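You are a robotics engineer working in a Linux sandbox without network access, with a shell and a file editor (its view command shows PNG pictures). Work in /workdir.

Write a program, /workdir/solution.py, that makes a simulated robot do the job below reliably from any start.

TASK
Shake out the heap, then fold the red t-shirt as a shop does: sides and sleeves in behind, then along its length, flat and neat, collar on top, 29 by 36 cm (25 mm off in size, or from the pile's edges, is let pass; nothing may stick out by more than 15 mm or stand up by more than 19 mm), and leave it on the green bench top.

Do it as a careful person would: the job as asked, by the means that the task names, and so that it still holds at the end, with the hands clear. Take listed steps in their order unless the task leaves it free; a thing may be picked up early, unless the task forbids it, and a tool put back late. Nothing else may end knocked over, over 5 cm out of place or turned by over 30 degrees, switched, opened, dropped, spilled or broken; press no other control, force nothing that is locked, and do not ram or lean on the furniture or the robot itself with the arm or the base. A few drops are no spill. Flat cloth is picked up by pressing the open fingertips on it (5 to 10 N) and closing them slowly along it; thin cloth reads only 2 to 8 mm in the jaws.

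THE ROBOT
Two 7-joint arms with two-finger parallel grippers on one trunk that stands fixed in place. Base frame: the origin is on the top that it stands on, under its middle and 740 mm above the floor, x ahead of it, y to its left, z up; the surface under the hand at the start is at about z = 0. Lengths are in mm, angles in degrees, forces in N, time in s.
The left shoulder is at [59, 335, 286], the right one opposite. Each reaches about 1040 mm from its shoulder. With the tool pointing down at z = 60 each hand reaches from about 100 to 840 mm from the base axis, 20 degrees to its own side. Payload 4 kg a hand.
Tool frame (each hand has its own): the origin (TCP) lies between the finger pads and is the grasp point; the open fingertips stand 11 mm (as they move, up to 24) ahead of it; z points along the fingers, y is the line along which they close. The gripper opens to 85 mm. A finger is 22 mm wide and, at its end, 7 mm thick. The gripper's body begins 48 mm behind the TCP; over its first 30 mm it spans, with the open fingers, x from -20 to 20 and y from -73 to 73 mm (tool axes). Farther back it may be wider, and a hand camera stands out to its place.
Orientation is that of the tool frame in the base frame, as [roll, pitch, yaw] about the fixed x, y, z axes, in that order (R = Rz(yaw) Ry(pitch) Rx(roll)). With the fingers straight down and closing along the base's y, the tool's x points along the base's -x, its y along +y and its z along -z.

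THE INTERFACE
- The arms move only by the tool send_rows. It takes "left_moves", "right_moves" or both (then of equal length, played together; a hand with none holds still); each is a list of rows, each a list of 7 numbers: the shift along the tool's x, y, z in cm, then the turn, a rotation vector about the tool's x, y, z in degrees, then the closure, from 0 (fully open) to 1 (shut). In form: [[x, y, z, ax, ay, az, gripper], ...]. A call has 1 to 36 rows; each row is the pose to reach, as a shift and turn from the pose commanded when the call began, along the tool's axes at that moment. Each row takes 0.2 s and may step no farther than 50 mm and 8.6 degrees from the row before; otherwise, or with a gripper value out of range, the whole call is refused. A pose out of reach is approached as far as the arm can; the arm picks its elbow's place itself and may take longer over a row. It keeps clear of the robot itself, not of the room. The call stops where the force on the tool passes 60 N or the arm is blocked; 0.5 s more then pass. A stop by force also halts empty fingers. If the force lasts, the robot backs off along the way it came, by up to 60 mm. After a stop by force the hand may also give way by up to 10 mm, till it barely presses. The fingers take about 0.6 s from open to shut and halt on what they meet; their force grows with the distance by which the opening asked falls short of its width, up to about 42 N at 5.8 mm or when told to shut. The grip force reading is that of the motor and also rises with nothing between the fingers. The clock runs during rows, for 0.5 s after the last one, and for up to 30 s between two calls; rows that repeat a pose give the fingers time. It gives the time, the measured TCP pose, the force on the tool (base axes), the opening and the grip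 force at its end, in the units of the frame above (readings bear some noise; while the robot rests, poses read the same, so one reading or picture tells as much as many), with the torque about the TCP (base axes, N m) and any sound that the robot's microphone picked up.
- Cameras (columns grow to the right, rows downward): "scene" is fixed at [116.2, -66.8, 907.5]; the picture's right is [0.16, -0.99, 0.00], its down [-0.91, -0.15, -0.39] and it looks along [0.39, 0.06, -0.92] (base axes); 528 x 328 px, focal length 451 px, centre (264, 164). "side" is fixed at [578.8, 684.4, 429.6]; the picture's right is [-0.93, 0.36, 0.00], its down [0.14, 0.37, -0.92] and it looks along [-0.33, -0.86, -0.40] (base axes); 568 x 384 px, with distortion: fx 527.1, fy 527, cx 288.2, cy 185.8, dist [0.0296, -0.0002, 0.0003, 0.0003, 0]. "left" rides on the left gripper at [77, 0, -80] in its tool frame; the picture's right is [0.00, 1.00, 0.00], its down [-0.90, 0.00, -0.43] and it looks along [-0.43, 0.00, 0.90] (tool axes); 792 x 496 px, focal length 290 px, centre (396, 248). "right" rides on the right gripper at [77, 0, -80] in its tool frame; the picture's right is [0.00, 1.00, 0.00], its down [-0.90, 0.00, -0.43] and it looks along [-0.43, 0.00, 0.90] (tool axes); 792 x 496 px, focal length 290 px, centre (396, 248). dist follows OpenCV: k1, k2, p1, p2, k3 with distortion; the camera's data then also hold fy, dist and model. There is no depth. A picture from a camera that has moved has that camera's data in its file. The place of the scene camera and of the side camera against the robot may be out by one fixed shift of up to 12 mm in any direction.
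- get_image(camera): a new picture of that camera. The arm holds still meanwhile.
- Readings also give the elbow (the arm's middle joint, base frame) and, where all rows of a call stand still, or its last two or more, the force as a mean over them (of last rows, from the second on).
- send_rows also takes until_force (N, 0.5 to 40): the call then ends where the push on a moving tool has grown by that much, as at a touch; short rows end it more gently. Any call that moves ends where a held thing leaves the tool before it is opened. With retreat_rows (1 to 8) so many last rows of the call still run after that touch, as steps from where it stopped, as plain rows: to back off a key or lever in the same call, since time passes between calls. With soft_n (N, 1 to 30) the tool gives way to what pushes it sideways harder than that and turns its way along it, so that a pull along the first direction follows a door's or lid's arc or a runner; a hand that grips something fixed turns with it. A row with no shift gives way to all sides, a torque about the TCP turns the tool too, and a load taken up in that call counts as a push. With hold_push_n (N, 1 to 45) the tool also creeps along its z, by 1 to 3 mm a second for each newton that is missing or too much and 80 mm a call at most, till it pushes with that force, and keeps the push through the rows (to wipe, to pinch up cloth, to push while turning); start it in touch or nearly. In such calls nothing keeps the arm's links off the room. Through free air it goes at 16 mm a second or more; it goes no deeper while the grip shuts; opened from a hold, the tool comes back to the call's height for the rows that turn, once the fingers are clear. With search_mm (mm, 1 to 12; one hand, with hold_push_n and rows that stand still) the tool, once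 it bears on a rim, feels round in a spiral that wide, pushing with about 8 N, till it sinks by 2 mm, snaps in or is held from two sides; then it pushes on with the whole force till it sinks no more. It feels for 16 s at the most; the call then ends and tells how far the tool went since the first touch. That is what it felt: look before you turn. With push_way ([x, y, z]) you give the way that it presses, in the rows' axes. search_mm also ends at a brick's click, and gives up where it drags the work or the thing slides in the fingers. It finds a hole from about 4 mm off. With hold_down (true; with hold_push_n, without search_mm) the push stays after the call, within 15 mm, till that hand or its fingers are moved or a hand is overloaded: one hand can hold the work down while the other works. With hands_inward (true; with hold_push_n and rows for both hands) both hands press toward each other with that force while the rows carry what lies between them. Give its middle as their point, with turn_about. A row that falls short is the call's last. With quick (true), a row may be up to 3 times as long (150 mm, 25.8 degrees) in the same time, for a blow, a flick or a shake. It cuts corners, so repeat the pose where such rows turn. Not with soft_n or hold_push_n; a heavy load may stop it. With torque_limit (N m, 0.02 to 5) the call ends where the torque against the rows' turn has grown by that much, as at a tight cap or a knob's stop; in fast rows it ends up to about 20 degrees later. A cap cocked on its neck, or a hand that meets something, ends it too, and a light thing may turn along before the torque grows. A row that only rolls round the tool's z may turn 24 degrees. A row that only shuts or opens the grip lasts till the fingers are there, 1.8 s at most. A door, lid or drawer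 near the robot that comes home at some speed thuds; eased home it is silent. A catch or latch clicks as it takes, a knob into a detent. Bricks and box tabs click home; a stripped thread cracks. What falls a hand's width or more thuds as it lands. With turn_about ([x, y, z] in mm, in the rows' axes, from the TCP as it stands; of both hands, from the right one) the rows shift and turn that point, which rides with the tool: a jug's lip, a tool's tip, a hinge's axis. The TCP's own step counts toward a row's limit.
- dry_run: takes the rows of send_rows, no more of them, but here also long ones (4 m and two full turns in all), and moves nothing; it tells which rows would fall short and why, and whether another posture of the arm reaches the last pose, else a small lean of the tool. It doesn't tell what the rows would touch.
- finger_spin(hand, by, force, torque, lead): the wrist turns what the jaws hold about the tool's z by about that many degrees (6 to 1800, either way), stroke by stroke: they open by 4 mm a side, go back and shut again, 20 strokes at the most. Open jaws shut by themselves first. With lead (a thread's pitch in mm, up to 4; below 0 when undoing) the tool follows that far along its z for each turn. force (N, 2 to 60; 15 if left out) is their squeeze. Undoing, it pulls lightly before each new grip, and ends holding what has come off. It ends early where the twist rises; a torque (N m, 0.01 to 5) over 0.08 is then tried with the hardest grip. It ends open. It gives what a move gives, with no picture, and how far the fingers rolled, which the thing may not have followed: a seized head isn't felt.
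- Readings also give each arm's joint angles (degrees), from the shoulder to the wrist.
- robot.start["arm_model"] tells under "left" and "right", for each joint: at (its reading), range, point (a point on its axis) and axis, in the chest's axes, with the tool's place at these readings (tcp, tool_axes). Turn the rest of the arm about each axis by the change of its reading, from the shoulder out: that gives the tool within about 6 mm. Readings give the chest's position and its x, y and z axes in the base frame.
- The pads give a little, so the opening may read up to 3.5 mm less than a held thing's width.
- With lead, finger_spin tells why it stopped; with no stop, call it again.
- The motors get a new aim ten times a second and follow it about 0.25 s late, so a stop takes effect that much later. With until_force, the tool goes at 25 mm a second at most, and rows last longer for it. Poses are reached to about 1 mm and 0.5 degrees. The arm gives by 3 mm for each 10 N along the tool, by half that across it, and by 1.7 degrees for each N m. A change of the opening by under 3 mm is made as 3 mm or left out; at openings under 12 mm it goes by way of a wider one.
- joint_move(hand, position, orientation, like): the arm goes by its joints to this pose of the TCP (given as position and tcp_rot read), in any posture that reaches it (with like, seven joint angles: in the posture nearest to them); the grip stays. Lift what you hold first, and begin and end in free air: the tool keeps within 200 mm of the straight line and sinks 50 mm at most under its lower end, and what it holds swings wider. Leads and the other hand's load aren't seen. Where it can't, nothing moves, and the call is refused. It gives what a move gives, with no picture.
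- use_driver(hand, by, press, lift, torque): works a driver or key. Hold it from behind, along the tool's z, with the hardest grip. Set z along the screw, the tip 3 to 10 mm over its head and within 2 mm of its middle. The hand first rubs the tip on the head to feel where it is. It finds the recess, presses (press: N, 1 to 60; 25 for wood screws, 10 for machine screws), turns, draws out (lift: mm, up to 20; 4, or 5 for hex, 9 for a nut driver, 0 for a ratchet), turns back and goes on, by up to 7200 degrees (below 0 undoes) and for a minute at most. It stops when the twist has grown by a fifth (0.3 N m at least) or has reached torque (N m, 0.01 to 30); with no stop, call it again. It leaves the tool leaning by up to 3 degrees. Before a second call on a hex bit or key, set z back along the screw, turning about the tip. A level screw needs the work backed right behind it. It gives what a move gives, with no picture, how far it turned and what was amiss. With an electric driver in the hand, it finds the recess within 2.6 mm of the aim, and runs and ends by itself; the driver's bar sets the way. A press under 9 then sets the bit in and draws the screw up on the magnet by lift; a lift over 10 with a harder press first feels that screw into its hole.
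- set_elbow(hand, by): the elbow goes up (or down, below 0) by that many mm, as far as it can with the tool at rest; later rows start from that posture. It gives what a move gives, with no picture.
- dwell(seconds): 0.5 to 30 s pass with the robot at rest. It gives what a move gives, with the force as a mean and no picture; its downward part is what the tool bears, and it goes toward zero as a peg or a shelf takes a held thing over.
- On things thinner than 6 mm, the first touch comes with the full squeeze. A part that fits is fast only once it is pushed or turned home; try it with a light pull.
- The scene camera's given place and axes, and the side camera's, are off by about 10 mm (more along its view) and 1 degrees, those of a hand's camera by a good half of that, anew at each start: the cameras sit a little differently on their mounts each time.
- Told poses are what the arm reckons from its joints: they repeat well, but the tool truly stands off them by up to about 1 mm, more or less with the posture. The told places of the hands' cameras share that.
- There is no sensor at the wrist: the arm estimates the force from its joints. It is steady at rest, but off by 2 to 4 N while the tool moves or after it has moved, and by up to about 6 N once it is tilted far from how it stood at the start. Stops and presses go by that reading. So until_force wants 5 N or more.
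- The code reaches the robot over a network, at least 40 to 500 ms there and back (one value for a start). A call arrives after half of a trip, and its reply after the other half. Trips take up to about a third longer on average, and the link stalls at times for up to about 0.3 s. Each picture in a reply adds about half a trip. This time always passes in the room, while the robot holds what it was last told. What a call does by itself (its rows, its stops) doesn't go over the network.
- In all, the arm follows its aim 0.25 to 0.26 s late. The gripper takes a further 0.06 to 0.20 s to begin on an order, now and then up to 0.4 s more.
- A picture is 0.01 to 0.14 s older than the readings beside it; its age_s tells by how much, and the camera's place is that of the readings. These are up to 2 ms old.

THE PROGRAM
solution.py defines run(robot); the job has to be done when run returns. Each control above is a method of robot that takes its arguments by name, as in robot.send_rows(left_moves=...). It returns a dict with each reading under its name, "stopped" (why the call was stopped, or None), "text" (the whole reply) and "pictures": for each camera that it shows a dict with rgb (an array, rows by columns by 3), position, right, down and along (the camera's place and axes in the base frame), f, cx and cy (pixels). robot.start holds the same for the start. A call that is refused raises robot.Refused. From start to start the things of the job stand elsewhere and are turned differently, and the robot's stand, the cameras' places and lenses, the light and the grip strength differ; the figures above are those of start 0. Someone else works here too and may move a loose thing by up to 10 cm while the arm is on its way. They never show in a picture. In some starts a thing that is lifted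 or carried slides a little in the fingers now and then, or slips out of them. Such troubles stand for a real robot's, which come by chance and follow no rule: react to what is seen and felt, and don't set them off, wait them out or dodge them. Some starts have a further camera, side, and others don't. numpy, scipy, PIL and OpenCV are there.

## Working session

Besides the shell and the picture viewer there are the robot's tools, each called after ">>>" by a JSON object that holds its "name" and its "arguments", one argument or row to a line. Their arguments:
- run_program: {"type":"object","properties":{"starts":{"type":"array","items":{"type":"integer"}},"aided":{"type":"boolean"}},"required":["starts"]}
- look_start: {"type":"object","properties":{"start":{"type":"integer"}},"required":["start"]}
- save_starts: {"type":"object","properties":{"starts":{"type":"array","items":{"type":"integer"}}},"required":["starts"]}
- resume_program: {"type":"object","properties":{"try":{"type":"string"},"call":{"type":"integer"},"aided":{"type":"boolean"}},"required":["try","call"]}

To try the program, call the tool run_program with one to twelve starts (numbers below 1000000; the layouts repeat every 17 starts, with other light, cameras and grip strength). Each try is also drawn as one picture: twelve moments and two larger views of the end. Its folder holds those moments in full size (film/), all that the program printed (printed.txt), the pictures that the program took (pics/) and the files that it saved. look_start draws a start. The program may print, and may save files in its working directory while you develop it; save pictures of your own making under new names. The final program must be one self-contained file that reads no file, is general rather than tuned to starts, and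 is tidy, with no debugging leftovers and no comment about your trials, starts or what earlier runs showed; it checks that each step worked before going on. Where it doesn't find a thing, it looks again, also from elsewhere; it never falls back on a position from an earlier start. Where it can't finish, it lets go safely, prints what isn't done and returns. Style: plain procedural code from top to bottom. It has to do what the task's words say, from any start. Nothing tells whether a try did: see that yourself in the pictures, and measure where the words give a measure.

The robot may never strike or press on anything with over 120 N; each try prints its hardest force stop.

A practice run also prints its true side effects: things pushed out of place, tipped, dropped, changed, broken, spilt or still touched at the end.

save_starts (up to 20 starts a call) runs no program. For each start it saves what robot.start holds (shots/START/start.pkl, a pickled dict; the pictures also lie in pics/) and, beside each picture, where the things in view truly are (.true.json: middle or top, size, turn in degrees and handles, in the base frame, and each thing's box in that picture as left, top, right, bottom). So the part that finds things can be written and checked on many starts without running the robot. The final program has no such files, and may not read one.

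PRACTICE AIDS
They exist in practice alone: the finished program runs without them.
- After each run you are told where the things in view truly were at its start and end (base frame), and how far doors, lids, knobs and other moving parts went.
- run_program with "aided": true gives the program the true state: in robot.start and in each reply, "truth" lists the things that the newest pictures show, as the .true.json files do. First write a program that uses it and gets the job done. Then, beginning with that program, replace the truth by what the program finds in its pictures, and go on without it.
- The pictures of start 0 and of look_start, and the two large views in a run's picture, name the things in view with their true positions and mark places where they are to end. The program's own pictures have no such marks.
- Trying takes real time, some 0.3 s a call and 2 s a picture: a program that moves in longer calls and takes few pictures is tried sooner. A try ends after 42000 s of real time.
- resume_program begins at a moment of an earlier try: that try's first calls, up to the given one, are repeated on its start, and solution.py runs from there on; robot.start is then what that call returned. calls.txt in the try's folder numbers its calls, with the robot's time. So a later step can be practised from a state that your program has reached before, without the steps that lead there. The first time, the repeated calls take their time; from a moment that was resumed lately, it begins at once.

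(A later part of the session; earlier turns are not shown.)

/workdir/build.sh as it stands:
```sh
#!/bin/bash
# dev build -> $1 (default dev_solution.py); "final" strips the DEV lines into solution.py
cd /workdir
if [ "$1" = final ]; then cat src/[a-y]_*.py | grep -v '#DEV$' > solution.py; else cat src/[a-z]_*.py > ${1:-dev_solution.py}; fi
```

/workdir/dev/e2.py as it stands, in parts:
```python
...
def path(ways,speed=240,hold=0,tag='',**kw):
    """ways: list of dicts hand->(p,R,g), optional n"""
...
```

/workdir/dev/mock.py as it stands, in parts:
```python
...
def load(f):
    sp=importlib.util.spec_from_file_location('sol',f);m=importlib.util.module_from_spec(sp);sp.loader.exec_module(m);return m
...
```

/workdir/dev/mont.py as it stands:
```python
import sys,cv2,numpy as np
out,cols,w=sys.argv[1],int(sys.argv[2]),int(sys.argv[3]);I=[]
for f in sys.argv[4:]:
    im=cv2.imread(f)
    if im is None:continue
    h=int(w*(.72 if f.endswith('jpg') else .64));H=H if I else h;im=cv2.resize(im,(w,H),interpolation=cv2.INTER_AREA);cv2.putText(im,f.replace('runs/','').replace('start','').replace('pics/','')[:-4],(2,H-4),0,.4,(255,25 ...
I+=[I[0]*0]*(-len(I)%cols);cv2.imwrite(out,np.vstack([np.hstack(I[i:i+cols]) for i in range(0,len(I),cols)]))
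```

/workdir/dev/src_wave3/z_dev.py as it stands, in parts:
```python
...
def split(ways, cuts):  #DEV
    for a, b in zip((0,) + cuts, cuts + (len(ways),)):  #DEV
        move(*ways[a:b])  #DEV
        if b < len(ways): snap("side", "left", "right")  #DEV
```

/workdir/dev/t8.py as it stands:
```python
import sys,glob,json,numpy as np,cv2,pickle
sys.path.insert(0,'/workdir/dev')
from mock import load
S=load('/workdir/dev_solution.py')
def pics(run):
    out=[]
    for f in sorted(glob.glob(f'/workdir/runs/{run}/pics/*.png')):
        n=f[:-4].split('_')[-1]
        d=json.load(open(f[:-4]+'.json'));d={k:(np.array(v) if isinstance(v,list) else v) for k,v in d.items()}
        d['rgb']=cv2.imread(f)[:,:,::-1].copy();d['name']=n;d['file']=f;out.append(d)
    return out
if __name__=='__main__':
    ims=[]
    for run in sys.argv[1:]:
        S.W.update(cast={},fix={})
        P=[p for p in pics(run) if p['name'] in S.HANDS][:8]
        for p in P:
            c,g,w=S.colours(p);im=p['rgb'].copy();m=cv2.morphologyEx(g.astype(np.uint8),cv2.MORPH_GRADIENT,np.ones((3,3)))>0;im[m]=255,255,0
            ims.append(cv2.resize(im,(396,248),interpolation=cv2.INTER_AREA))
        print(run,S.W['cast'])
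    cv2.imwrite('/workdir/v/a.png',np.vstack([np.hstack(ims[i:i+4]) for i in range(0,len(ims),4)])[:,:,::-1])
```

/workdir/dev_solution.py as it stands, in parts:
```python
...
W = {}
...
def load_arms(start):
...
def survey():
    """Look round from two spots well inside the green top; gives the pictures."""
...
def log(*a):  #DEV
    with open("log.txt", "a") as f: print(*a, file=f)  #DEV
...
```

```bash
cd /workdir && cut -c1-220 runs/014_start3/log.txt | head -60; ls loc | tail -30; pgrep -af python | head
```

```text
perch {'left': array([443.97502367, 262.27721071]), 'right': array([466.93193978, -95.        ])}
risk 0 strain 1.5 
#survey:589 rows 27 clock 6.4 dt 6.4 real -0 miss 14  
    text []
    l [444, 262, 250, 2, 85, -4, 1] F [1.5, 0.7, -1.8] w 85.3 q [4, 14, -3, 99, -3, 68, -7]
    r [458, -85, 246, 13, 85, -1, -3] F [-17.6, 10.3, 0.1] w 85.3 q [60, 26, 40, 88, -15, 71, -5]
    T [[434, 354, 5], [326, 342, 2], [438, 475, 12], [399, 290, 1]] [235, 408, 4] 0.12 144.0
elbow right [60, 26, 40, 88, -15, 71, -5] [54, 24, 30, 87, -10, 70, -9] 7.7
#survey:594 rows 12 clock 10.8 dt 4.4 real 21 miss 19  
    text []
    l [444, 262, 380, 90, 85, -4, 1] F [0.1, 0.5, -1.9] w 85.3 q [14, 10, 9, 80, -6, 91, -95]
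    r [477, -110, 380, 87, 85, 0, 0] F [-11.3, -5.9, -5.4] w 82.4 q [35, 22, 13, 64, -5, 95, 64]
    T [[434, 354, 5], [326, 342, 2], [438, 475, 12], [399, 290, 1]] [235, 408, 4] 0.12 144.0
#survey:594 rows 22 clock 16.2 dt 5.4 real 28 miss 5  
    l [444, 262, 380, -70, 85, -4, 1] F [1.2, -0.1, 1.0] w 85.3 q [-1, 11, -9, 79, -2, 90, 62]
    r [471, -94, 383, -70, 85, 0, 0] F [-0.4, -1.5, -0.1] w 85.3 q [56, 25, 46, 64, -18, 97, -85]
    T [[434, 354, 5], [326, 342, 2], [438, 475, 12], [399, 290, 1]] [235, 408, 4] 0.12 144.0
#survey:594 rows 11 clock 19.5 dt 3.3 real 20 miss 9  
    l [441, 259, 381, 9, 85, -3, -1] F [-9.4, -4.0, 0.8] w 85.3 q [7, 9, -1, 81, -3, 89, -17]
    r [462, -100, 381, 8, 85, 3, -5] F [-22.8, -14.3, 3.1] w 85.3 q [50, 17, 29, 72, -9, 88, -14]
    T [[434, 354, 5], [326, 342, 2], [438, 475, 12], [399, 290, 1]] [235, 408, 4] 0.12 144.0
bench [-0.07, -248.11, 540.55, -740.0, 545.28, 1.12, 1.55, -4.23, 0.09, 0.04, -0.47, 1.04, -0.46, 7.03, 0.16, 0.16, -0.29] [731, 5358, 0, 1175] [ 318 1818    0  441] 1.08
lane [(48, [380, 20]), (48, [380, 20]), (48, [380, 20]), (48, [380, 20]), (48, [380, 20])]
lane [(55, [380, 60]), (55, [380, 60]), (55, [380, 60]), (55, [380, 60]), (55, [380, 60])]
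choose of 16 [(0, 0, 0)] left room 5 row 0 at [439, 273, 359, 16, 81, -3, 8]; right room -9 row 0 at [457, -105, 359, 14, 81, 3, 12]
choose of 16 [(10, 13, 0), (8, 13, 1), (2, 14, 0), (0, 14, 1), (6, 0, 2)] left joint 4 3 row 26 at [320, 311, 15, 76, 42, 2, -3]; left room 1 row 1 at [447, 266, 336, 14, 78, 2, 8]; right room -14 row 0 at [462, -105, 35
choose of 32 [(1, 7, 1)] left joint 4 3 row 16 at [164, 459, 37, 7, 42, 12, 8]; left room 10 row 0 at [421, 272, 363, 9, 82, -2, 9]; right room -11 row 0 at [457, -61, 362, 14, 82, 3, 12]
try 1 584 {'cost': 178, 'origin': [110, 152], 'angle': -3, 'extent': 391} [385, 415] [(0, 0), (13, 0), (32, 1)]
frame 1 {'cost': 201, 'origin': [110, 152], 'angle': -3, 'extent': 391} [385, 415]
choose of 16 [(0, 0, 0)] left room 3 row 0 at [441, 270, 359, 15, 81, -3, 9]; right room -7 row 0 at [452, -107, 359, 14, 81, 3, 12]
choose of 16 [(10, 13, 1), (2, 14, 2), (9, 5, 1)] left joint 4 3 row 30 at [323, 419, 13, 67, 42, 5, -3]; left room 1 row 7 at [492, 378, 137, 46, 46, 17, 13]; right room -15 row 0 at [463, -98, 348, 13, 80, 5, 13]
choose of 32 [(10, 5, 1)] left joint 4 2 row 29 at [155, 284, 88, -9, 0, -3, -5]; left room 13 row 0 at [418, 232, 364, 8, 82, -3, 8]; right room -10 row 0 at [452, -106, 364, 7, 82, 3, 12]
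try -1 584 {'cost': 178, 'origin': [95, 152], 'angle': -9, 'extent': 447} [375, 465] [(0, 0), (13, 1), (5, 1)]
frame -1 {'cost': 187, 'origin': [95, 152], 'angle': -9, 'extent': 447} [375, 465]
choose of 4 [(3, 4, 0)] left joint 4 4 row 36 at [194, 531, 40, -85, 85, 2, 2]; left room 1 row 23 at [507, 562, 405, -85, 85, 2, 3]; right room -12 row 0 at [457, -102, 397, 1, 85, 3, 12]
try 0 790 {'cost': 123, 'origin': [135, 128], 'angle': 6, 'extent': 375} [415, 335] [(4, 0)]
frame 0 {'cost': 125, 'origin': [135, 128], 'angle': 6, 'extent': 375} [415, 335]
choose of 4 [(2, 1, 0)] left room 1 row 0 at [440, 270, 396, 2, 85, -3, 8]; right room -10 row 0 at [456, -103, 396, 13, 85, 3, 12]
try 0 700 {'cost': 88, 'origin': [95, 164], 'angle': -6, 'extent': 418} [380, 455] [(1, 0)]
frame 0 {'cost': 89, 'origin': [95, 164], 'angle': -6, 'extent': 418} [380, 455]
choose of 4 [(3, 4, 0)] left room 4 row 22 at [507, 562, 405, -82, 85, 0, 1]; right room -12 row 0 at [458, -109, 397, 1, 85, 3, 12]
#act:1525 rows 15 clock 53.5 dt 34.0 real 280 miss 35  
    text []
    l [330, 544, 591, -83, 85, 0, 2] F [2.1, -2.5, -0.4] w 85.3 q [-19, -5, 15, 56, 5, 105, 119]
    r [433, -221, 600, -81, 85, -3, 6] F [1.5, -2.3, 1.1] w 85.3 q [51, 6, 45, 43, -8, 112, -92]
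    T [[434, 354, 5], [326, 342, 2], [438, 475, 12], [399, 290, 1]] [235, 408, 4] 0.12 144.0
TROUBLE diagonal an arm fell short
#let_go:1056 rows 4 clock 54.9 dt 1.4 real 7 miss 1  
    l [330, 544, 595, -83, 50, 0, 2] F [3.1, -0.9, -1.5] w 50.8 q [-19, -5, 15, 55, 5, 106, 119]
    r [433, -221, 604, -81, 50, -3, 6] F [1.7, -1.5, 0.0] w 49.9 q [51, 6, 45, 42, -8, 113, -92]
    T [[434, 354, 5], [326, 342, 2], [438, 475, 12], [399, 290, 1]] [235, 408, 4] 0.12 144.0
#let_go:1058 rows 1 clock 55.8 dt 0.9 real 4 miss 1  
    l [330, 544, 615, -83, 50, 0, 2] F [3.5, -1.4, -2.1] w 50.8 q [-18, -5, 14, 52, 6, 106, 118]
    r [433, -221, 624, -81, 50, -3, 6] F [1.3, -1.6, -0.1] w 49.9 q [50, 6, 45, 38, -8, 114, -92]
    T [[434, 354, 5], [326, 342, 2], [438, 475, 12], [399, 290, 1]] [235, 408, 4] 0.12 144.0
choose of 1 [(0, 0, 0)] 
#travel:897 rows 24 clock 61.3 dt 5.5 real 25 miss 2  
    l [421, 510, 360, 90, 85, 0, 0] F [-0.1, -0.3, -0.1] w 85.3 q [-11, 10, 20, 84, -5, 84, -58]
    r [419, -430, 360, -90, 85, 0, 0] F [-0.5, -0.1, 0.8] w 84.1 q [33, 7, 58, 90, -8, 84, -65]
    T [[434, 354, 5], [326, 342, 2], [438, 475, 12], [399, 290, 1]] [235, 408, 4] 0.12 144.0
o_14_4.txt
o_16_2.txt
o_16_4.txt
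o_1_1.txt
o_1_2.txt
o_1_3.txt
o_1_5.txt
o_2_3.txt
o_2_6.txt
o_3_0.txt
o_3_1.txt
o_3_2.txt
o_3_3.txt
o_4_1.txt
o_4_2.txt
o_4_3.txt
o_4_6.txt
o_5_1.txt
o_5_5.txt
o_5_7.txt
o_6_1.txt
o_6_3.txt
o_7_1.txt
o_7_2.txt
o_7_3.txt
o_9_1.txt
o_9_2.txt
o_9_4.txt
o_9_6.txt
t
```

```bash
cd /workdir && for d in runs/014_start*; do echo $d $(head -1 $d/log.txt | cut -c1-120); grep -m1 '^bench' $d/log.txt | cut -c1-60; python - <<EOF
import re
m=0
for l in open("$d/log.txt"):
    g=re.search(r"F \[([^\]]*)\]",l)
    if g:
        f=[float(x) for x in g.group(1).split(",")]; n=sum(x*x for x in f)**.5
        if n>6: print("   ",l.strip()[:130])
EOF
done; ls runs/014_start3 runs/014_start3/pics | head -40; head -8 runs/014_start3/calls.txt | cut -c1-200
```

```text
runs/014_start0 perch {'left': array([522.85964392, 248.4853565 ]), 'right': array([ 530. , -329.9])}
bench [0.05, -44.02, 741.84, -843.23, 441.62, 0.6, -4.52, 5.
    l [614, 175, 590, -87, 0, 0, -3] F [2.9, 5.2, -3.3] w 0.0 q [6, 17, -19, 41, 10, 87, 67]
runs/014_start1 perch {'left': array([490.1, 329.9]), 'right': array([392.44018716, 2.24018716])}
bench [-44.7, -344.08, 443.0, -438.41, 741.82, -3.81, -3.05,
    r [507, -66, 589, -100, 85, -3, -2] F [-0.1, 7.5, 3.8] w 86.0 q [61, 13, 14, 48, 32, 91, -139]
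runs/014_start12 perch {'left': array([530. , 330.2]), 'right': array([ 522.85964392, -248.1853565 ])}
bench [-0.03, -45.98, 741.24, -441.35, 844.37, -2.79, -1.28,
    l [712, 538, 590, 77, 85, 0, -3] F [-7.9, -4.6, -2.9] w 85.1 q [-17, 26, 3, 31, -4, 76, -59]
runs/014_start13 perch {'left': array([467.03193978, 94.9 ]), 'right': array([ 483.4673338, -255.4312836])}
bench [0.32, -152.86, 641.74, -852.28, 443.24, -3.62, -2.89,
runs/014_start14 perch {'left': array([501.65553177, 169.25053264]), 'right': array([ 328.11555509, -105.02433661])}
bench [-44.56, -342.12, 443.2, -608.11, 640.2, 2.82, 4.47, 1
    r [385, -192, 590, 78, 85, -2, -1] F [-3.1, 6.9, 0.3] w 86.1 q [36, -8, -15, 68, 33, 96, 39]
    r [384, -197, 590, -98, 85, -5, 0] F [-3.8, 8.4, 2.6] w 86.1 q [28, -7, -22, 66, 34, 99, -136]
runs/014_start16 perch {'left': array([522.85964392, 248.0853565 ]), 'right': array([ 530. , -330.3])}
bench [-0.07, -96.74, 690.72, -840.63, 444.75, 6.72, 2.23, 1
runs/014_start3 perch {'left': array([443.97502367, 262.27721071]), 'right': array([466.93193978, -95. ])}
bench [-0.07, -248.11, 540.55, -740.0, 545.28, 1.12, 1.55, -
    r [458, -85, 246, 13, 85, -1, -3] F [-17.6, 10.3, 0.1] w 85.3 q [60, 26, 40, 88, -15, 71, -5]
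    r [477, -110, 380, 87, 85, 0, 0] F [-11.3, -5.9, -5.4] w 82.4 q [35, 22, 13, 64, -5, 95, 64]
    l [441, 259, 381, 9, 85, -3, -1] F [-9.4, -4.0, 0.8] w 85.3 q [7, 9, -1, 81, -3, 89, -17]
    r [462, -100, 381, 8, 85, 3, -5] F [-22.8, -14.3, 3.1] w 85.3 q [50, 17, 29, 72, -9, 88, -14]
runs/014_start4 perch {'left': array([448.61593226, 295.80926033]), 'right': array([420.14088827, -28.08982345])}
bench [-45.01, -294.63, 490.58, -565.69, 691.19, -7.05, -0.8
runs/014_start5 perch {'left': array([528.0115081 , 288.93680091]), 'right': array([ 529.8, -330.1])}
bench [-0.04, -47.29, 740.64, -792.81, 494.43, -2.41, 6.61, 
runs/014_start6 perch {'left': array([513.88513836, 208.5550488 ]), 'right': array([ 529.9, -329.8])}
bench [-0.01, -99.21, 690.91, -893.67, 395.22, -1.34, -0.14,
runs/014_start7 perch {'left': array([501.55553177, 169.25053264]), 'right': array([ 363.00889132, -155. ])}
bench [-45.25, -246.4, 540.46, -622.25, 643.04, -3.25, 0.98,
runs/014_start9 perch {'left': array([522.75964392, 248.3853565 ]), 'right': array([ 529.9, -330. ])}
bench [0.09, -43.78, 739.45, -889.07, 392.13, -1.68, 6.98, -
runs/014_start3:
calls.txt
film
film.png
log.txt
pics
printed.txt
solution.py

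runs/014_start3/pics:
000_left.json
000_left.png
000_right.json
000_right.png
000_scene.json
000_scene.png
000_side.json
000_side.png
005_left.json
005_left.png
006_right.json
006_right.png
009_left.json
009_left.png
010_right.json
010_right.png
012_left.json
012_left.png
013_right.json
013_right.png
028_left.json
028_left.png
029_right.json
029_right.png
039_left.json
039_left.png
040_right.json
040_right.png
046_left.json
046_left.png
1 6.4 s send_rows
2 7.7 s set_elbow
3 10.8 s send_rows
4 10.9 s get_image
5 11.1 s get_image
6 16.2 s send_rows
7 16.4 s get_image
8 16.6 s get_image
```

```bash
cd /workdir && ls; ls shots; ls dev; cat dev/t9.py | head -40
```

```text
build.sh
dev
dev_solution.py
loc
pics
runs
shots
solution.py
src
start0
v
0
1
10
11
12
13
14
15
16
2
3
4
5
6
7
8
9
an1.py
base0.py
cloth.py
devlog.py
e2.py
e3.py
ed.py
fl.py
heaps
hm.py
jit.py
kin.py
kmock.py
m0.py
m2.sh
mock.py
mont.py
motion.py
or.py
pl.py
probe.py
rect.py
src_wave2
src_wave3
sum.sh
sv.py
t1.py
t10.py
t11.py
t12.py
t13.py
t14.py
t2.py
t3.py
t4.py
t5.py
t6.py
t7.py
t8.py
t9.py
wave1.py
wave2.py
wave2_solution.py
x1.py
x2.py
x3.py
x4.py
x5.py
x6.py
x7.py
import sys,time; sys.path.insert(0,'/workdir/dev')
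from t8 import *
ims=[]
S.log=lambda *a:print(*a) if a[0] in('bench','frame') else None;S.sync=lambda h:None
for run in sys.argv[1:]:
    S.W.clear();S.W.update(cast={},fix={},state={h:np.array([0,0,0,0,85.]) for h in S.HANDS},shoulder={'left':np.array([60,330.]),'right':np.array([60,-330.])},reply={'clock':0})
    P=[S.labelled(p,p['name']) for p in pics(run) if p['name'] in S.HANDS][:8]
    t=time.process_time();S.fit_bench(P);S.map_room(P);S.plan_frame(1);S.plan_frame(-1);print(round(time.process_time()-t,1),'s')
    im=S.topview(P);im[np.abs(S.W['room'])<2.1]=255,255,0;im[cv2.morphologyEx(S.W['top'].astype(np.uint8),cv2.MORPH_GRADIENT,np.ones((2,2)))>0]=0,255,255
    cv2.polylines(im,[np.int32((S.outline_of(S.shirt_mask(P[-6:],True))-S.CORNER)[:,::-1]/2)],True,(255,255,255))
    ims.append(im[120:620,80:880][::-1,::-1])
p=P[-1];im=p['rgb'].copy();im[~p['free']]//=2;im[~p['free'],2]+=60;cv2.imwrite('/workdir/v/b.png',im[:,:,::-1])
ims+=[ims[0]*0]*(len(ims)%2)
cv2.imwrite('/workdir/v/a.png',np.vstack([np.hstack(ims[i:i+2]) for i in range(0,len(ims),2)])[:,:,::-1])
```

```bash
cd /workdir && python dev/mont.py v/b.png 3 520 runs/014_start3/pics/000_scene.png runs/014_start3/pics/000_left.png runs/014_start3/pics/000_right.png runs/014_start3/pics/000_side.png runs/014_start3/pics/005_left.png runs/014_start3/pics/006_right.png; cat dev/sv.py | head -30; python - <<'EOF'
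import pickle
for s in range(17):
    st=pickle.load(open(f'/workdir/shots/{s}/start.pkl','rb'))
    print(s,st['left_position'],st['right_position'],st['left_tcp_rot'],st['right_tcp_rot'],list(st['pictures']))
EOF
```

```text
import sys,os;sys.path.insert(0,'/workdir/dev')
import mock,numpy as np,multiprocessing as mp
def job(n):
    m=mock.load('/workdir/dev_solution.py');os.chdir('/tmp');out=[];m.log=lambda *a:out.append(' '.join(map(str,a))[:170]) if a[0] in('bench','frame','risk','lane') else None
    r=mock.Robot(n,1);m.fold_shirt=lambda p:None
    try:m.run(r)
    except Exception as e:out.append(repr(e))
    return f'## {n} wall {r.wall:.0f} end {r.end:.0f}\n'+'\n'.join(out+r.ev)
with mp.Pool(2) as p:print(*p.map(job,map(int,sys.argv[1:])),sep='\n')
0 [512.6, 177.2, 243.2] [532.0, -244.8, 245.4] [180.0, 0.0, 180.0] [-180.0, 0.0, -179.9] ['scene', 'right', 'left', 'side']
1 [495.4, 330.0, 285.5] [456.4, -62.7, 256.5] [-180.0, 0.0, 179.9] [-180.0, 0.1, 179.9] ['scene', 'right', 'left', 'side']
2 [426.7, 170.7, 306.5] [495.1, -225.2, 297.6] [-179.8, 0.2, 179.9] [-180.0, 0.0, -180.0] ['scene', 'right', 'left', 'side']
3 [440.7, 446.1, 302.4] [376.0, 7.1, 277.8] [180.0, 0.0, 180.0] [-180.0, 0.0, 180.0] ['scene', 'right', 'left', 'side']
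4 [485.7, 243.3, 326.7] [438.6, -137.6, 321.5] [-180.0, 0.0, -180.0] [179.9, 0.0, -180.0] ['scene', 'right', 'left', 'side']
5 [520.1, 350.4, 244.4] [513.2, -179.1, 238.7] [180.0, 0.0, 180.0] [180.0, 0.0, -180.0] ['scene', 'right', 'left', 'side']
6 [367.2, 83.1, 331.5] [408.8, -210.7, 285.2] [180.0, 0.0, 180.0] [-180.0, 0.0, -179.9] ['scene', 'right', 'left', 'side']
7 [455.7, 64.2, 250.5] [402.4, -222.9, 340.1] [-179.9, 0.0, -179.9] [180.0, 0.1, 180.0] ['scene', 'right', 'left', 'side']
8 [494.1, 224.6, 241.2] [436.1, -147.2, 313.9] [-179.9, -0.1, 180.0] [179.9, 0.1, -180.0] ['scene', 'right', 'left', 'side']
9 [429.6, 162.3, 303.0] [502.9, -297.1, 290.9] [179.9, -0.2, -179.9] [180.0, -0.1, -179.9] ['scene', 'right', 'left', 'side']
10 [428.1, 168.2, 338.9] [468.4, -274.7, 245.1] [-180.0, 0.0, -180.0] [180.0, 0.0, -179.9] ['scene', 'right', 'left', 'side']
11 [430.9, 160.8, 261.6] [435.4, -147.4, 302.2] [-180.0, 0.0, -179.9] [-180.0, 0.0, -179.9] ['scene', 'right', 'left', 'side']
12 [427.6, 582.0, 258.4] [375.9, 17.9, 244.6] [-180.0, 0.0, 180.0] [-180.0, 0.0, -180.0] ['scene', 'right', 'left', 'side']
13 [418.0, 189.9, 332.3] [495.9, -224.2, 247.9] [-180.0, -0.1, 180.0] [-180.0, 0.1, -180.0] ['scene', 'right', 'left', 'side']
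14 [481.1, 253.0, 269.0] [353.5, -128.5, 340.1] [179.9, 0.0, 180.0] [-180.0, 0.0, -180.0] ['scene', 'right', 'left', 'side']
15 [443.1, 123.0, 324.1] [475.3, -263.7, 230.4] [180.0, 0.0, -180.0] [-180.0, 0.0, 180.0] ['scene', 'right', 'left', 'side']
16 [419.3, 188.9, 265.8] [515.8, -169.8, 235.2] [-180.0, 0.0, -180.0] [-179.9, 0.0, -180.0] ['scene', 'right', 'left', 'side']
```

View /workdir/v/b.png

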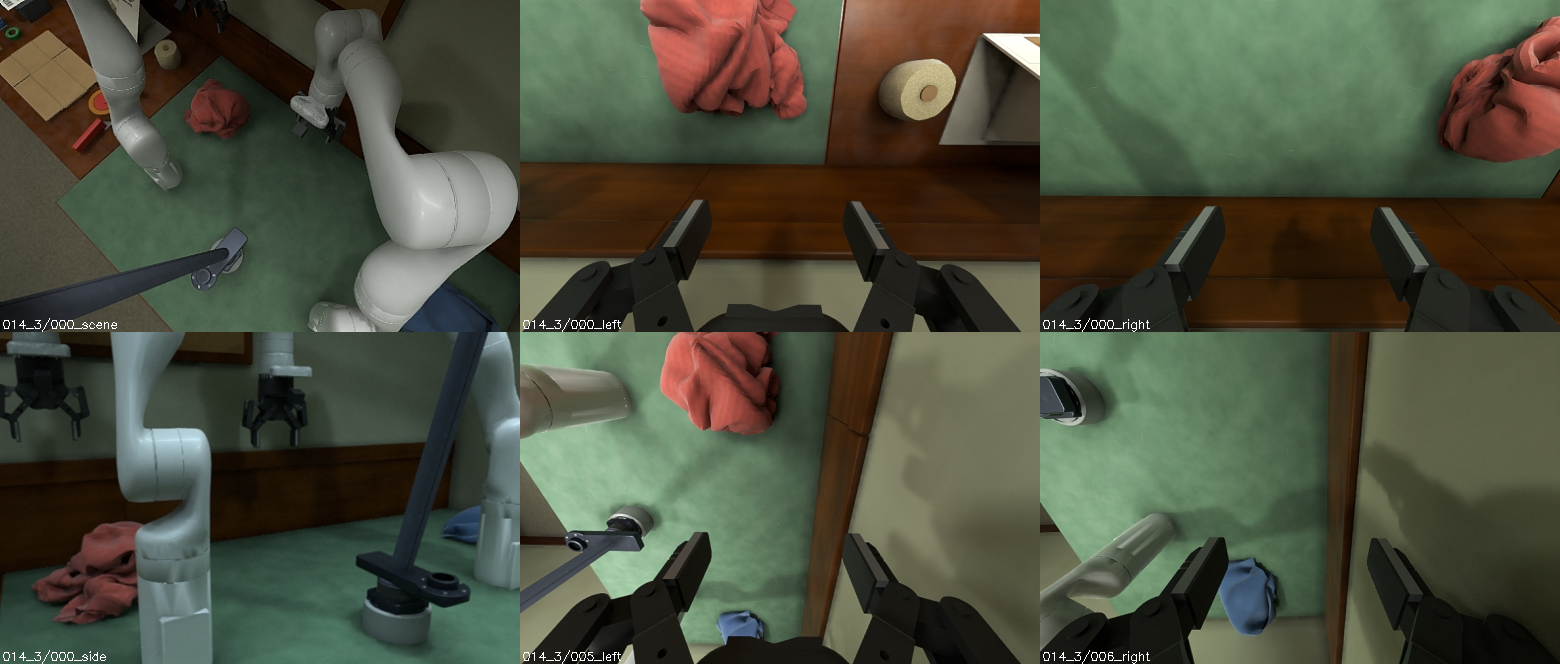

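>>> {"name": "save_starts", "arguments": {
  "starts": [105,106,109,110,115,116,120,122,123,126,127,132,133,137,139,140,143,149,150,156]
}}

```text
shots/105: start.pkl, pics/000_scene.true.json, pics/000_right.true.json, pics/000_left.true.json, pics/000_side.true.json
shots/106: start.pkl, pics/000_scene.true.json, pics/000_right.true.json, pics/000_left.true.json, pics/000_side.true.json
shots/109: start.pkl, pics/000_scene.true.json, pics/000_right.true.json, pics/000_left.true.json, pics/000_side.true.json
shots/110: start.pkl, pics/000_scene.true.json, pics/000_right.true.json, pics/000_left.true.json, pics/000_side.true.json
shots/115: start.pkl, pics/000_scene.true.json, pics/000_right.true.json, pics/000_left.true.json, pics/000_side.true.json
shots/116: start.pkl, pics/000_scene.true.json, pics/000_right.true.json, pics/000_left.true.json, pics/000_side.true.json
shots/120: start.pkl, pics/000_scene.true.json, pics/000_right.true.json, pics/000_left.true.json, pics/000_side.true.json
shots/122: start.pkl, pics/000_scene.true.json, pics/000_right.true.json, pics/000_left.true.json, pics/000_side.true.json
shots/123: start.pkl, pics/000_scene.true.json, pics/000_right.true.json, pics/000_left.true.json, pics/000_side.true.json
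shots/126: start.pkl, pics/000_scene.true.json, pics/000_right.true.json, pics/000_left.true.json, pics/000_side.true.json
shots/127: start.pkl, pics/000_scene.true.json, pics/000_right.true.json, pics/000_left.true.json, pics/000_side.true.json
shots/132: start.pkl, pics/000_scene.true.json, pics/000_right.true.json, pics/000_left.true.json, pics/000_side.true.json
shots/133: start.pkl, pics/000_scene.true.json, pics/000_right.true.json, pics/000_left.true.json, pics/000_side.true.json
shots/137: start.pkl, pics/000_scene.true.json, pics/000_right.true.json, pics/000_left.true.json, pics/000_side.true.json
shots/139: start.pkl, pics/000_scene.true.json, pics/000_right.true.json, pics/000_left.true.json, pics/000_side.true.json
shots/140: start.pkl, pics/000_scene.true.json, pics/000_right.true.json, pics/000_left.true.json, pics/000_side.true.json
shots/143: start.pkl, pics/000_scene.true.json, pics/000_right.true.json, pics/000_left.true.json, pics/000_side.true.json
shots/149: start.pkl, pics/000_scene.true.json, pics/000_right.true.json, pics/000_left.true.json, pics/000_side.true.json
shots/150: start.pkl, pics/000_scene.true.json, pics/000_right.true.json, pics/000_left.true.json, pics/000_side.true.json
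shots/156: start.pkl, pics/000_scene.true.json, pics/000_right.true.json, pics/000_left.true.json, pics/000_side.true.json
```

```bash
cd /workdir && cat dev/t8.py | head -30; cat dev/mock.py | wc -l; cat dev/m2.sh; cat dev/sum.sh; cat dev/ed.py
```

```text
import sys,glob,json,numpy as np,cv2,pickle
sys.path.insert(0,'/workdir/dev')
from mock import load
S=load('/workdir/dev_solution.py')
def pics(run):
    out=[]
    for f in sorted(glob.glob(f'/workdir/runs/{run}/pics/*.png')):
        n=f[:-4].split('_')[-1]
        d=json.load(open(f[:-4]+'.json'));d={k:(np.array(v) if isinstance(v,list) else v) for k,v in d.items()}
        d['rgb']=cv2.imread(f)[:,:,::-1].copy();d['name']=n;d['file']=f;out.append(d)
    return out
if __name__=='__main__':
    ims=[]
    for run in sys.argv[1:]:
        S.W.update(cast={},fix={})
        P=[p for p in pics(run) if p['name'] in S.HANDS][:8]
        for p in P:
            c,g,w=S.colours(p);im=p['rgb'].copy();m=cv2.morphologyEx(g.astype(np.uint8),cv2.MORPH_GRADIENT,np.ones((3,3)))>0;im[m]=255,255,0
            ims.append(cv2.resize(im,(396,248),interpolation=cv2.INTER_AREA))
        print(run,S.W['cast'])
    cv2.imwrite('/workdir/v/a.png',np.vstack([np.hstack(ims[i:i+4]) for i in range(0,len(ims),4)])[:,:,::-1])
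192
#!/bin/bash
# m2.sh "layout seed" ... : run mocks two at a time, print short logs
cd /workdir; ./build.sh
printf '%s\n' "$@" | xargs -P2 -I{} sh -c 'set -- {}; OMP_NUM_THREADS=1 OPENBLAS_NUM_THREADS=1 python3 dev/mock.py dev_solution.py $1 $2 > loc/o_$1_$2.txt 2>&1'
for a in "$@"; do set -- $a; echo "######## $a"; grep -E '^(frame|joint_move|=====|TROUBLE|chord|fit|edge|side|strip|pile|front|hem slid|risk [0-9][0-9])' loc/$1_$2/log.txt | grep -v ^neck | cut -c1-${W:-150} | head -${N:-32}; grep -v holds loc/o_$1_$2.txt; done
#!/bin/bash
# sum.sh dir... : short log of a mock or remote run
for d in "$@"; do echo "######## $d"; grep -E '^(frame|joint_move|=====|TROUBLE|chord|fit|edge|side|strip|pile|front|hem slid|risk [0-9][0-9])' $d/log.txt | sed -E "s/np.float64//g; s/'//g" | cut -c1-${W:-130} | head -${N:-60}; f=loc/o_$(basename $d).txt; [ -f $f ] && grep -v holds $f; done
def sub(p,*pairs):
    p='/workdir/src/'+p;s=open(p).read()
    for a,b in pairs:
        assert a in s,a
        s=s.replace(a,b)
    open(p,'w').write(s)
def fn(p,name,new):
    "replace a whole top-level function"
    import re
    p='/workdir/src/'+p;s=open(p).read();m=re.search(r'^def '+name+r'\(.*?(?=\n\n\n|\n*\Z)',s,re.S|re.M);assert m,name
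    open(p,'w').write(s[:m.start()]+new.strip('\n')+s[m.end():])
```

```bash
cd /workdir && cat dev/mock.py
```

```text
import sys,os,pickle,json,time,importlib.util,numpy as np,cv2
sys.path.insert(0,'/workdir/dev')
from kin import *
import cloth as CL
from cloth import f4,draw,soup
HB=np.array([[0,45,-60,28],[0,-45,-60,28],[0,0,-100,44],[80,0,-82,22],[-45,0,-110,24],[55,24,-155,26],[55,-24,-155,26],[0,0,-170,46],[0,0,-240,50],[0,0,-310,54]],float)
def tipz(w):return 11+53*(np.cos(np.arcsin((w/2-5.1)/57))-.755)
BT=np.array([[0,1,3],[0,3,2],[4,5,7],[4,7,6],[0,1,5],[0,5,4],[2,3,7],[2,7,6],[0,2,6],[0,6,4],[1,3,7],[1,7,5]])
BV=np.array([[a,b,c] for a in(-1,1) for b in(-1,1) for c in(-1,1)])
def box(c,h):return (c+BV*h)[BT]
def tube(a,b,r,n=10):
    a,b=np.array(a,float),np.array(b,float);d=(b-a)/np.linalg.norm(b-a);u=np.cross(d,[.3,.5,.81]);u/=np.linalg.norm(u);v=np.cross(d,u);t=np.linspace(0,2*np.pi,n+1);o=r*(np.outer(np.cos(t),u)+np.outer(np.sin(t),v));T=[]
    m=max(1,int(np.linalg.norm(b-a)/70));L=np.linspace(a,b,m+1)
    for i in range(n):
        for p,q in zip(L,L[1:]):T+=[[p+o[i],p+o[i+1],q+o[i]],[q+o[i],q+o[i+1],p+o[i+1]]]
        T+=[[a,a+o[i],a+o[i+1]],[b,b+o[i],b+o[i+1]]]
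    return np.array(T)
def heap(seed):
    f=f'/workdir/dev/heaps/{seed}.npy'
    if not os.path.exists(f):
        os.makedirs('/workdir/dev/heaps',exist_ok=True);c=CL.Cloth();rng=np.random.default_rng(seed)
        if seed%2:c.x[:,0]*=-1;c.x[:,2]=10-c.x[:,2]
        i=np.argsort(np.linalg.norm(c.P[:,:2]-c.P[rng.integers(c.n),:2],axis=1))[:2];a=c.x[i,:3].copy();m=a.mean(0)
        for k in range(170):c.step(i,a+(np.array([0,0,900])-m)*min(1,(k+1)/130))
        c.pl=f4(np.array([[0,0,1.]]+[[np.cos(t),np.sin(t),0] for t in np.arange(8)*np.pi/4]))
        for k in range(200):
            c.pd=np.float32([c.h/2]+[-max(120,330-4*k)]*8);c.step(i,a-m+[50*np.cos(k*.09),50*np.sin(k*.13),900-k*3.9])
        c.pl=c.pl[:1].copy();c.pd=c.pd[:1].copy()
        for k in range(60):c.step()
        np.save(f,c.x)
    return np.load(f)
class Robot:
    class Refused(Exception):pass
    def __init__(s,n,seed=0,aided=True,state=None,**ck):
        d=pickle.load(open(f'/workdir/shots/{n}/start.pkl','rb'));s.M=d['arm_model'];s.clock=0;s.aided=aided;s.rng=rng=np.random.default_rng(seed*100+n)
        tr=json.load(open(f'/workdir/shots/{n}/pics/000_scene.true.json'))['things'];s.b=b=tr[0];a=np.radians(b['yaw'])
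        s.u=np.array([np.cos(a),np.sin(a),0]);s.v=np.array([np.sin(a),-np.cos(a),0]);s.wall=s.v@b['top']+390;s.end=s.u@b['top']+639
        s.c=c=CL.Cloth(**(ck or (dict(bend=.0005,comp=.006,h=2.6,muc=.5,mut=.6) if os.environ.get('HUNG') else dict(h=2.6))));x=heap(seed)[:,:3];x=Rot.from_euler('z',rng.uniform(0,6.3)).apply(x-x.mean(0)*[1,1,0])+np.array(tr[1]['centre'])*[1,1,0];x-=s.v*max(0,(x@s.v).max()-s.wall+5);c.x=f4(x)
        if state is not None:c.x=f4(state(s))
        c.pl=f4(np.array([[0,0,1],-s.v]));c.pd=np.float32([c.h/2,-s.wall+2])
        s.q={h:np.array(d[h+'_joint angles']) for h in('left','right')};s.cmd={h:fk(s.M[h],s.q[h])[:2] for h in s.q};s.w={h:85. for h in s.q};s.g={h:85. for h in s.q};s.held={h:None for h in s.q};s.w0=dict(s.w)
        s.cams={k:v for k,v in d['pictures'].items() if k in('scene','side')};s.err={k:(rng.normal(0,3 if k in s.q else 7,3),Rot.from_rotvec(rng.normal(0,.3 if k in s.q else .6,3),degrees=True).as_matrix()) for k in d['pictures']}
        s.still=99;s.awake=0;s.film=[];s.ev=[];s.cpu=None;s.comp=0;s.lastsp=None;s.slip=float(os.environ.get('SLIP',0));s.lost=False;s.layers=1;s.sticky=None
        s.fixed=np.array([[60,y,z,48] for y in(330,-330) for z in range(0,300,30)]+[[0,0,z,48] for z in(0,30,60,90)]+[[-.2*(z-90),0,z,22] for z in range(110,900,25)],float)
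        s.start={**s.rep(),'arm_model':s.M,'chest position':[0,0,286.],'pictures':{k:s.pic(k) for k in d['pictures']}};s.cpu=time.process_time()
    def truth(s):
        c=s.c;x=c.x[:,:3].astype(float);m=np.zeros((400,400),np.uint8)
        for t in ((x[:,:2]-x[:,:2].mean(0))/4+200)[c.T].astype(np.int32):cv2.fillConvexPoly(m,t,1)
        A=c.P[c.T[c.side>0],:2];u,v=A[:,1]-A[:,0],A[:,2]-A[:,0];A=np.abs(u[:,0]*v[:,1]-u[:,1]*v[:,0]).sum()/2
        return [s.b,dict(name='red t-shirt',centre=x.mean(0).round().tolist(),own_corners=x[c.corners].round().tolist(),neck=x[c.neck].round().tolist(),top_z=round(x[:,2].max()),lies_open=round(m.sum()*16/A,2))]
    def rep(s,stopped=None):
        r={'stopped':stopped,'clock':round(s.clock,1),'pictures':{},'text':''}
        if s.aided:r['truth']=s.truth()
        F=s.forces()
        for h in s.q:
            p,Rm,P,A=fk(s.M[h],s.q[h]);r[h+'_position']=np.round(p,1).tolist();r[h+'_tcp_rot']=Rot.from_matrix(Rm).as_euler('xyz',degrees=True).round(1).tolist();r[h+'_force']=(F[h]+s.rng.normal(0,1.0,3)).round(1).tolist()
            r[h+'_gripper_width']=round(max(s.w[h],4.3 if s.held[h] else 0),1);r[h+'_joint angles']=s.q[h].round(1).tolist();r[h+'_elbow']=P[3].tolist()
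        s.cpu=time.process_time();return r
    def forces(s):
        F={h:np.zeros(3) for h in s.q}
        if all(s.held.values()):
            i,j=s.held['left'][0],s.held['right'][0];c=s.c;d=c.x[i,None,:3]-c.x[j,:3];L=np.linalg.norm(d,axis=2);e=(L-np.linalg.norm(c.P[i,None,:2]-c.P[j,:2],axis=2)*1.01).max()
            f=max(0,e)*.3*d.mean((0,1))/L.mean();F={'left':-f,'right':f}
        for h in s.q:
            p,Rm,_,_=fk(s.M[h],s.q[h]);F[h][2]+=max(0,3-(p+Rm[:,2]*tipz(s.w[h]))[2])*3.3
        return F
    def balls(s,h):
        p,Rm,P,A=fk(s.M[h],s.q[h]);B=[np.c_[p+HB[:,:3]@Rm.T,HB[:,3]]]
        for a,b in((P[5],P[3]),(P[3],P[1])):B.append(np.c_[np.linspace(a,b,7)[1:],[48]*6])
        return np.vstack(B),p,Rm
    def tick(s,T=.1):
        "advance 0.1 s to the present q"
        c=s.c;n=int(round(T/.02));B={h:s.balls(h) for h in s.q};pin=[];goal=[]
        for h in s.q:
            _,p,Rm=B[h];w=s.w[h];s.w[h]+=np.clip(s.g[h]-w,-140*T,140*T);loc=(c.x[:,:3]-p)@Rm
            if s.held[h] and s.w[h]>w and s.w[h]>9:s.held[h]=None
            if s.w[h]<w and w>8 and not s.held[h]:
                tz=tipz(w);k=(np.abs(loc[:,0])<14)&(np.abs(loc[:,1])<w/2+3)&(loc[:,2]<tz+(1 if p[2]>45 else 4))&(loc[:,2]>tz-40)
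                if k.any():
                    i=np.nonzero(k)[0];s.held[h]=(i,loc[i].copy(),w,p[2]<45);s.ev.append(f'{s.clock:.1f} {h} holds {len(i)} at {c.P[i].mean(0).round().tolist()} spread {np.ptp(c.P[i,:2],axis=0).round().tolist()}')
            if s.held[h] and s.slip and s.w[h]<1 and p[2]>80 and s.rng.random()<s.slip*T:s.held[h]=None;s.lost=True;s.ev.append(f'{s.clock:.1f} {h} SLIP')
            if s.held[h]:
                i,l,w0,flat=s.held[h];k=max(s.w[h],9)/w0;l2=l*[1,k,1];l2[:,2]+=tipz(s.w[h])-tipz(w0)
                if flat:l2[:,2]-=np.maximum(w0/2+3-np.abs(l[:,1]),0)*np.sqrt(max(0,1-k*k))*.9
                pin+=list(i);goal+=list(p+l2@Rm.T)
        if all(s.held.values()) and np.linalg.norm(s.forces()['left'][:2])>30:h=('left','right')[s.rng.integers(2)];s.held[h]=None;s.lost=True;s.ev.append(f'{s.clock:.1f} {h} TORN');pin=[];goal=[]
        sp=np.vstack([B['left'][0],B['right'][0],s.fixed]);old=s.lastsp if s.lastsp is not None else sp;s.lastsp=sp;s.clock+=T
        for h in s.q:
            b=B[h][0];gap=min((s.wall-b[:,:3]@s.v-b[:,3]).min(),(b[:,:3]@s.u-b[:,3]-s.end+1278).min(),(b[:,2]-b[:,3]).min())
            if gap<0 and not(s.ev and 'HIT' in s.ev[-1]):s.ev.append(f'{s.clock:.1f} {h} HIT room {gap:.0f}')
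        a,b=B['left'][0],B['right'][0];gap=(np.linalg.norm(a[:,None,:3]-b[:,:3],axis=2)-a[:,3:]-b[:,3]).min()
        if gap<0 and not(s.ev and 'HIT' in s.ev[-1]):s.ev.append(f'{s.clock:.1f} HIT arms {gap:.0f}')
        nearby=min(np.linalg.norm(c.x[::5,:3]-B[h][1],axis=1).min() for h in s.q)<70
        if pin or nearby:s.still=min(s.still,0)
        if s.still<.8:
            s.awake+=T;pin=np.array(pin,int);a=c.x[pin,:3].copy();x0=c.x.copy();sv=f4((sp-old)[:,:3]/T)
            for k in range(n):c.step(pin,a+(np.array(goal).reshape(-1,3)-a)*(k+1)/n,f4(old[:,:3]+(sp-old)[:,:3]*k/n),sv,np.float32(sp[:,3]-6))
            s.still=s.still+T if np.abs(c.x-x0).max()<3 else 0
    def enter(s):
        t=time.process_time()-s.cpu;s.comp+=t
        for k in range(int(np.ceil(min(t,3)/.1))):s.tick()
    def snap(s):
        cam=dict(position=np.array([380,0,2600.])+s.u*(s.end-640)*.5,right=-s.u,down=-s.v,along=np.array([0,0,-1.]),f=640,cx=160,cy=100);cam['position']=s.u*(s.end-500)+s.v*(s.wall-370)+[0,0,2600]
        im=s.render(cam,(320,220),True,thin=True);cv2.putText(im,f'{s.clock:.0f}',(2,12),0,.45,(255,255,255));s.film.append(im)
    def send_rows(s,left_moves=None,right_moves=None,quick=False,hold_push_n=None,until_force=None,**k):
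        s.enter();mv={h:np.array(m) for h,m in(('left',left_moves),('right',right_moves)) if m is not None};n=len(list(mv.values())[0]);c0=dict(s.cmd);stop=None
        for h,m in mv.items():
            z=np.vstack([np.zeros(7),m]);R=Rot.from_rotvec(z[:,3:6],degrees=True);k=3 if quick else 1;da=np.degrees((R[:-1].inv()*R[1:]).magnitude()).max();dp=np.linalg.norm(np.diff(z[:,:3],axis=0),axis=1).max()
            if n>36 or len(m)!=n or dp>5*k or da>8.6*k or m[:,6].min()<0 or m[:,6].max()>1:raise s.Refused(f'row too long {dp} {da}')
        for i in range(n):
            q1={};dq=0
            for h,m in mv.items():
                p=c0[h][0]+c0[h][1]@m[i,:3]*10;R=c0[h][1]@Rot.from_rotvec(m[i,3:6],degrees=True).as_matrix();s.g[h]=85*(1-m[i,6])
                if hold_push_n:p[2]=1-R[2,2]*tipz(s.g[h])
                q1[h],e=ik(s.M[h],s.q[h],p,R,8);s.cmd[h]=(p,R) if e<3 else fk(s.M[h],q1[h])[:2];dq=max(dq,np.abs(q1[h]-s.q[h]).max())
                if e>5 and not(s.ev and 'SHORT' in s.ev[-1]):s.ev.append(f'{s.clock:.1f} {h} SHORT {e:.0f} {q1[h].round()}')
            k=max(2,int(np.ceil(dq/7.5)));q0=dict(s.q)
            for j in range(k):
                for h in q1:s.q[h]=q0[h]+(q1[h]-q0[h])*(j+1)/k
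                s.tick()
            f=max(np.linalg.norm(x) for x in s.forces().values())
            if f>60 or(until_force and f>until_force):stop='force';break
            if s.lost:stop='the held thing left the tool';s.lost=False;break
        if stop:s.cmd={h:fk(s.M[h],s.q[h])[:2] for h in s.q}
        for j in range(6):s.tick()
        s.snap();return s.rep(stop)
    def dwell(s,seconds):
        s.enter()
        for j in range(int(seconds*10)):s.tick()
        return s.rep()
    def set_elbow(s,hand,by):
        s.enter();m=s.M[hand];q=s.q[hand];p,R,P,A=fk(m,q);z0=P[3,2];sg=np.sign(by)
        for it in range(150):
            _,_,P,A=fk(m,q);nv=np.linalg.svd(jac(p,P,A))[2][-1];z=[fk(m,q+nv*d)[2][3,2] for d in(1.5,-1.5)];k=int(np.argmax(np.array(z)*sg))
            if (z[k]-P[3,2])*sg<=0 or (P[3,2]-z0)*sg>=abs(by):break
            q,_=ik(m,q+nv*(1.5,-1.5)[k],p,R)
        s.q[hand]=q
        for j in range(16):s.tick()
        return s.rep()
    def joint_move(s,hand,position,orientation,like):
        s.enter();s.q[hand],e=ik(s.M[hand],np.array(like,float),np.array(position),Rot.from_euler('xyz',orientation,degrees=True).as_matrix(),60);s.lastsp=None
        for j in range(50):s.tick()
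        return s.rep()
    def render(s,cam,size,tint=False,thin=False):
        W,H=size;X,Y=np.meshgrid((np.arange(W,dtype=np.float32)-cam['cx'])/cam['f'],(np.arange(H,dtype=np.float32)-cam['cy'])/cam['f']);o=cam['position']
        comp=lambda a:X*np.float32(cam['right']@a)+Y*np.float32(cam['down']@a)+np.float32(cam['along']@a)
        du,dv,dz=comp(s.u),comp(s.v),comp(np.array([0,0,1.]));t=np.where(dz<-1e-4,-o[2]/np.minimum(dz,-1e-4),1e5);tw=np.where(dv>1e-4,(s.wall-o@s.v)/np.maximum(dv,1e-4),1e5);tt=np.minimum(t,tw)
        U,Vv,Z=o@s.u+du*tt,o@s.v+dv*tt,o[2]+dz*tt;lab=np.where(tw<t,np.where(Z<240,1,2),np.where((Vv<s.wall-780)|(U<s.end-1278)|(tt>9e4),3,np.where(U>s.end,4,0)))
        img=np.float32([[72,102,72,0],[66,32,10,0],[112,108,80,0],[80,72,55,0],[100,48,22,0]])[lab];zb=(1/tt).astype(np.float32)
        if not thin:
            if not hasattr(s,'tex'):s.tex=sum(cv2.resize(s.rng.normal(0,a,(n,n)).astype(np.float32),(700,700),interpolation=cv2.INTER_CUBIC) for n,a in((15,.05),(40,.035),(100,.025),(250,.012)))
            img*=(1+cv2.remap(s.tex,np.float32(U/3+350),np.float32(Vv/3+350),1,borderMode=cv2.BORDER_REFLECT))[...,None]
        CL.draw_cloth(s.c,cam,img,zb,tint);parts=[(tube([0,0,0],[0,0,90],48),120),(tube([0,0,90],[-160,0,900],16),70),(tube(s.u*(s.end-1140)+s.v*(s.wall-263),s.u*(s.end-1140)+s.v*(s.wall-263)+[0,0,60],105),[50,68,105])]
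        for h in s.q:
            p,Rm,P,A=fk(s.M[h],s.q[h]);w=s.w[h];tz=tipz(w);k=.3 if thin else 1
            parts+=[(tube(P[0]*[1,1,0],P[1]+[0,0,40],46),170),(tube(P[1],P[3],46*k),170),(tube(P[3],P[5],44*k),170),(tube(P[5],p-Rm[:,2]*142,42*k),170)]
            G=[tube([0,0,-142],[0,0,-66],30*k)]+[box(np.array([0,g*(w/2+4),tz-19]),[11,4,19]) for g in(1,-1)]+[tube([0,g*(w/2+10),tz-38],[0,g*(w/4+42),-62],12) for g in(1,-1)]
            if np.linalg.norm(p-o)>130:G+=[box(np.array([80,0,-85]),[14,14,14]),box(np.array([50,0,-155]),[28*k,45*k,12])]
            parts.append((np.vstack(G)@Rm.T+p,35))
        for T,col in parts:
            n=np.cross(T[:,1]-T[:,0],T[:,2]-T[:,0]);sh=.6+.4*np.abs(n@[.3,.25,.92])/(np.linalg.norm(n,axis=1)+1e-9);draw(cam,T.reshape(-1,3),np.repeat(sh[:,None]*np.ones(3)*col,3,0),np.arange(T.size//3).reshape(-1,3),img,zb)
        if not thin:img=cv2.GaussianBlur(img,(0,0),.8)+s.rng.normal(0,2,(H,W,1)).astype(np.float32)
        return np.ascontiguousarray(img[...,:3].clip(0,255).astype(np.uint8))
    def pic(s,k):
        if k in s.q:
            p,R,_,_=fk(s.M[k],s.q[k]);cam=dict(position=p+R@[77,0,-80],right=R@[0,1.,0],down=R@[-.9021,0,-.4315],along=R@[-.4315,0,.9021],f=289.5,cx=396.,cy=248.);size=(792,496)
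        else:cam={a:b for a,b in s.cams[k].items() if a not in('rgb','dist')};R=np.eye(3);size=s.cams[k]['rgb'].shape[1::-1]
        d,E=s.err[k];E=R@E@R.T;true={**cam,'position':cam['position']+R@d,**{a:E@cam[a] for a in('right','down','along')}}
        return {**cam,'age_s':.05,'rgb':s.render(true,size)}
    def get_image(s,camera):
        s.enter();s.tick();r={'stopped':None,'pictures':{camera:s.pic(camera)}}
        if s.aided:r['truth']=s.truth()
        s.cpu=time.process_time();return r
    def preset(s,W):
        c=int(os.environ.get('HUNG',0))
        if not c:return None
        if c==2:c=min((1,-1),key=lambda c:W['frames'][c]['cost'])
        frame=W['frames'][c];P=s.c.P;L=P[:,1].max();t=P[:,0]+135;z=3+1.6*P[:,2]+np.clip(-t/8+.5,0,1)*(7-3.2*P[:,2]);b=np.abs(t);E=frame['extent']
        if E<500:z=np.where(t>2*E-501,z+6*np.clip((E-t)/8+.5,0,1),z);z=np.where(t>E,3-1.6*P[:,2],z);b=np.where(t>E,2*E-b,b)
        xy=frame['origin']+np.c_[b,c*(P[:,1]-L+358)]@frame['axes'];s.c.x=f4(np.c_[xy,z]);s.c.v*=0
        for k in range(40):s.c.step()
        return frame
    def savefilm(s,f,cols=5,last=40):
        F=s.film[-last:] or [np.zeros((220,320,3),np.uint8)];F=F+[F[0]*0]*(-len(F)%cols);cv2.imwrite(f,np.vstack([np.hstack(F[i:i+cols]) for i in range(0,len(F),cols)])[:,:,::-1])
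def load(f):
    sp=importlib.util.spec_from_file_location('sol',f);m=importlib.util.module_from_spec(sp);sp.loader.exec_module(m);return m
if __name__=='__main__':
    m=load(os.path.abspath(sys.argv[1]));n,seed=int(sys.argv[2]),int(sys.argv[3]);d=f'/workdir/loc/{n}_{seed}';os.makedirs(d,exist_ok=True);os.chdir(d);os.system('rm -f *')
    r=Robot(n,seed);t0=time.time()
    try:m.run(r)
    finally:
        r.savefilm('film.png');print(*r.ev,sep='\n');print('clock',round(r.clock),'awake',round(r.awake),'compute',round(r.comp,1),'real',round(time.time()-t0))
```

```bash
cd /workdir && cat > dev/t15.py <<'EOF'
# survey spots on real start pictures: distance to the true wall
import sys,os,glob,json,pickle,numpy as np
sys.path.insert(0,'/workdir/dev')
from mock import load
S=load('/workdir/dev_solution.py');os.chdir('/tmp')
class Stop(Exception):pass
def mv(*w):raise Stop(w)
S.move=mv;S.log=lambda *a:None
for d in sorted(glob.glob('/workdir/shots/*'),key=lambda d:(int(d.split('/')[-1])%17)):
    n=int(d.split('/')[-1]);st=pickle.load(open(d+'/start.pkl','rb'));b=json.load(open(d+'/pics/000_scene.true.json'))['things'][0];a=np.radians(b['yaw'])
    u=np.array([np.cos(a),np.sin(a),0]);v=np.array([np.sin(a),-np.cos(a),0]);wall=v@b['top']+390;end=u@b['top']+639
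    S.W.clear();S.W.update(reply=st,cast={},fix={});S.load_arms(st)
    try:S.survey()
    except Stop as e:
        w=e.args[0][0];print(n%17,n,[(w[h][:2].round().astype(int).tolist(),round(wall-w[h][:3]@v),round(end-w[h][:3]@u)) for h in S.HANDS])
EOF
./build.sh; OMP_NUM_THREADS=1 python dev/t15.py
```

```text
Traceback (most recent call last):
  File "/workdir/dev/t15.py", line 13, in <module>
    try:S.survey()
        ~~~~~~~~^^
  File "/workdir/dev_solution.py", line 574, in survey
    first = [labelled(p, name) for name, p in W["robot"].start["pictures"].items()]
                                              ~^^^^^^^^^
KeyError: 'robot'
```

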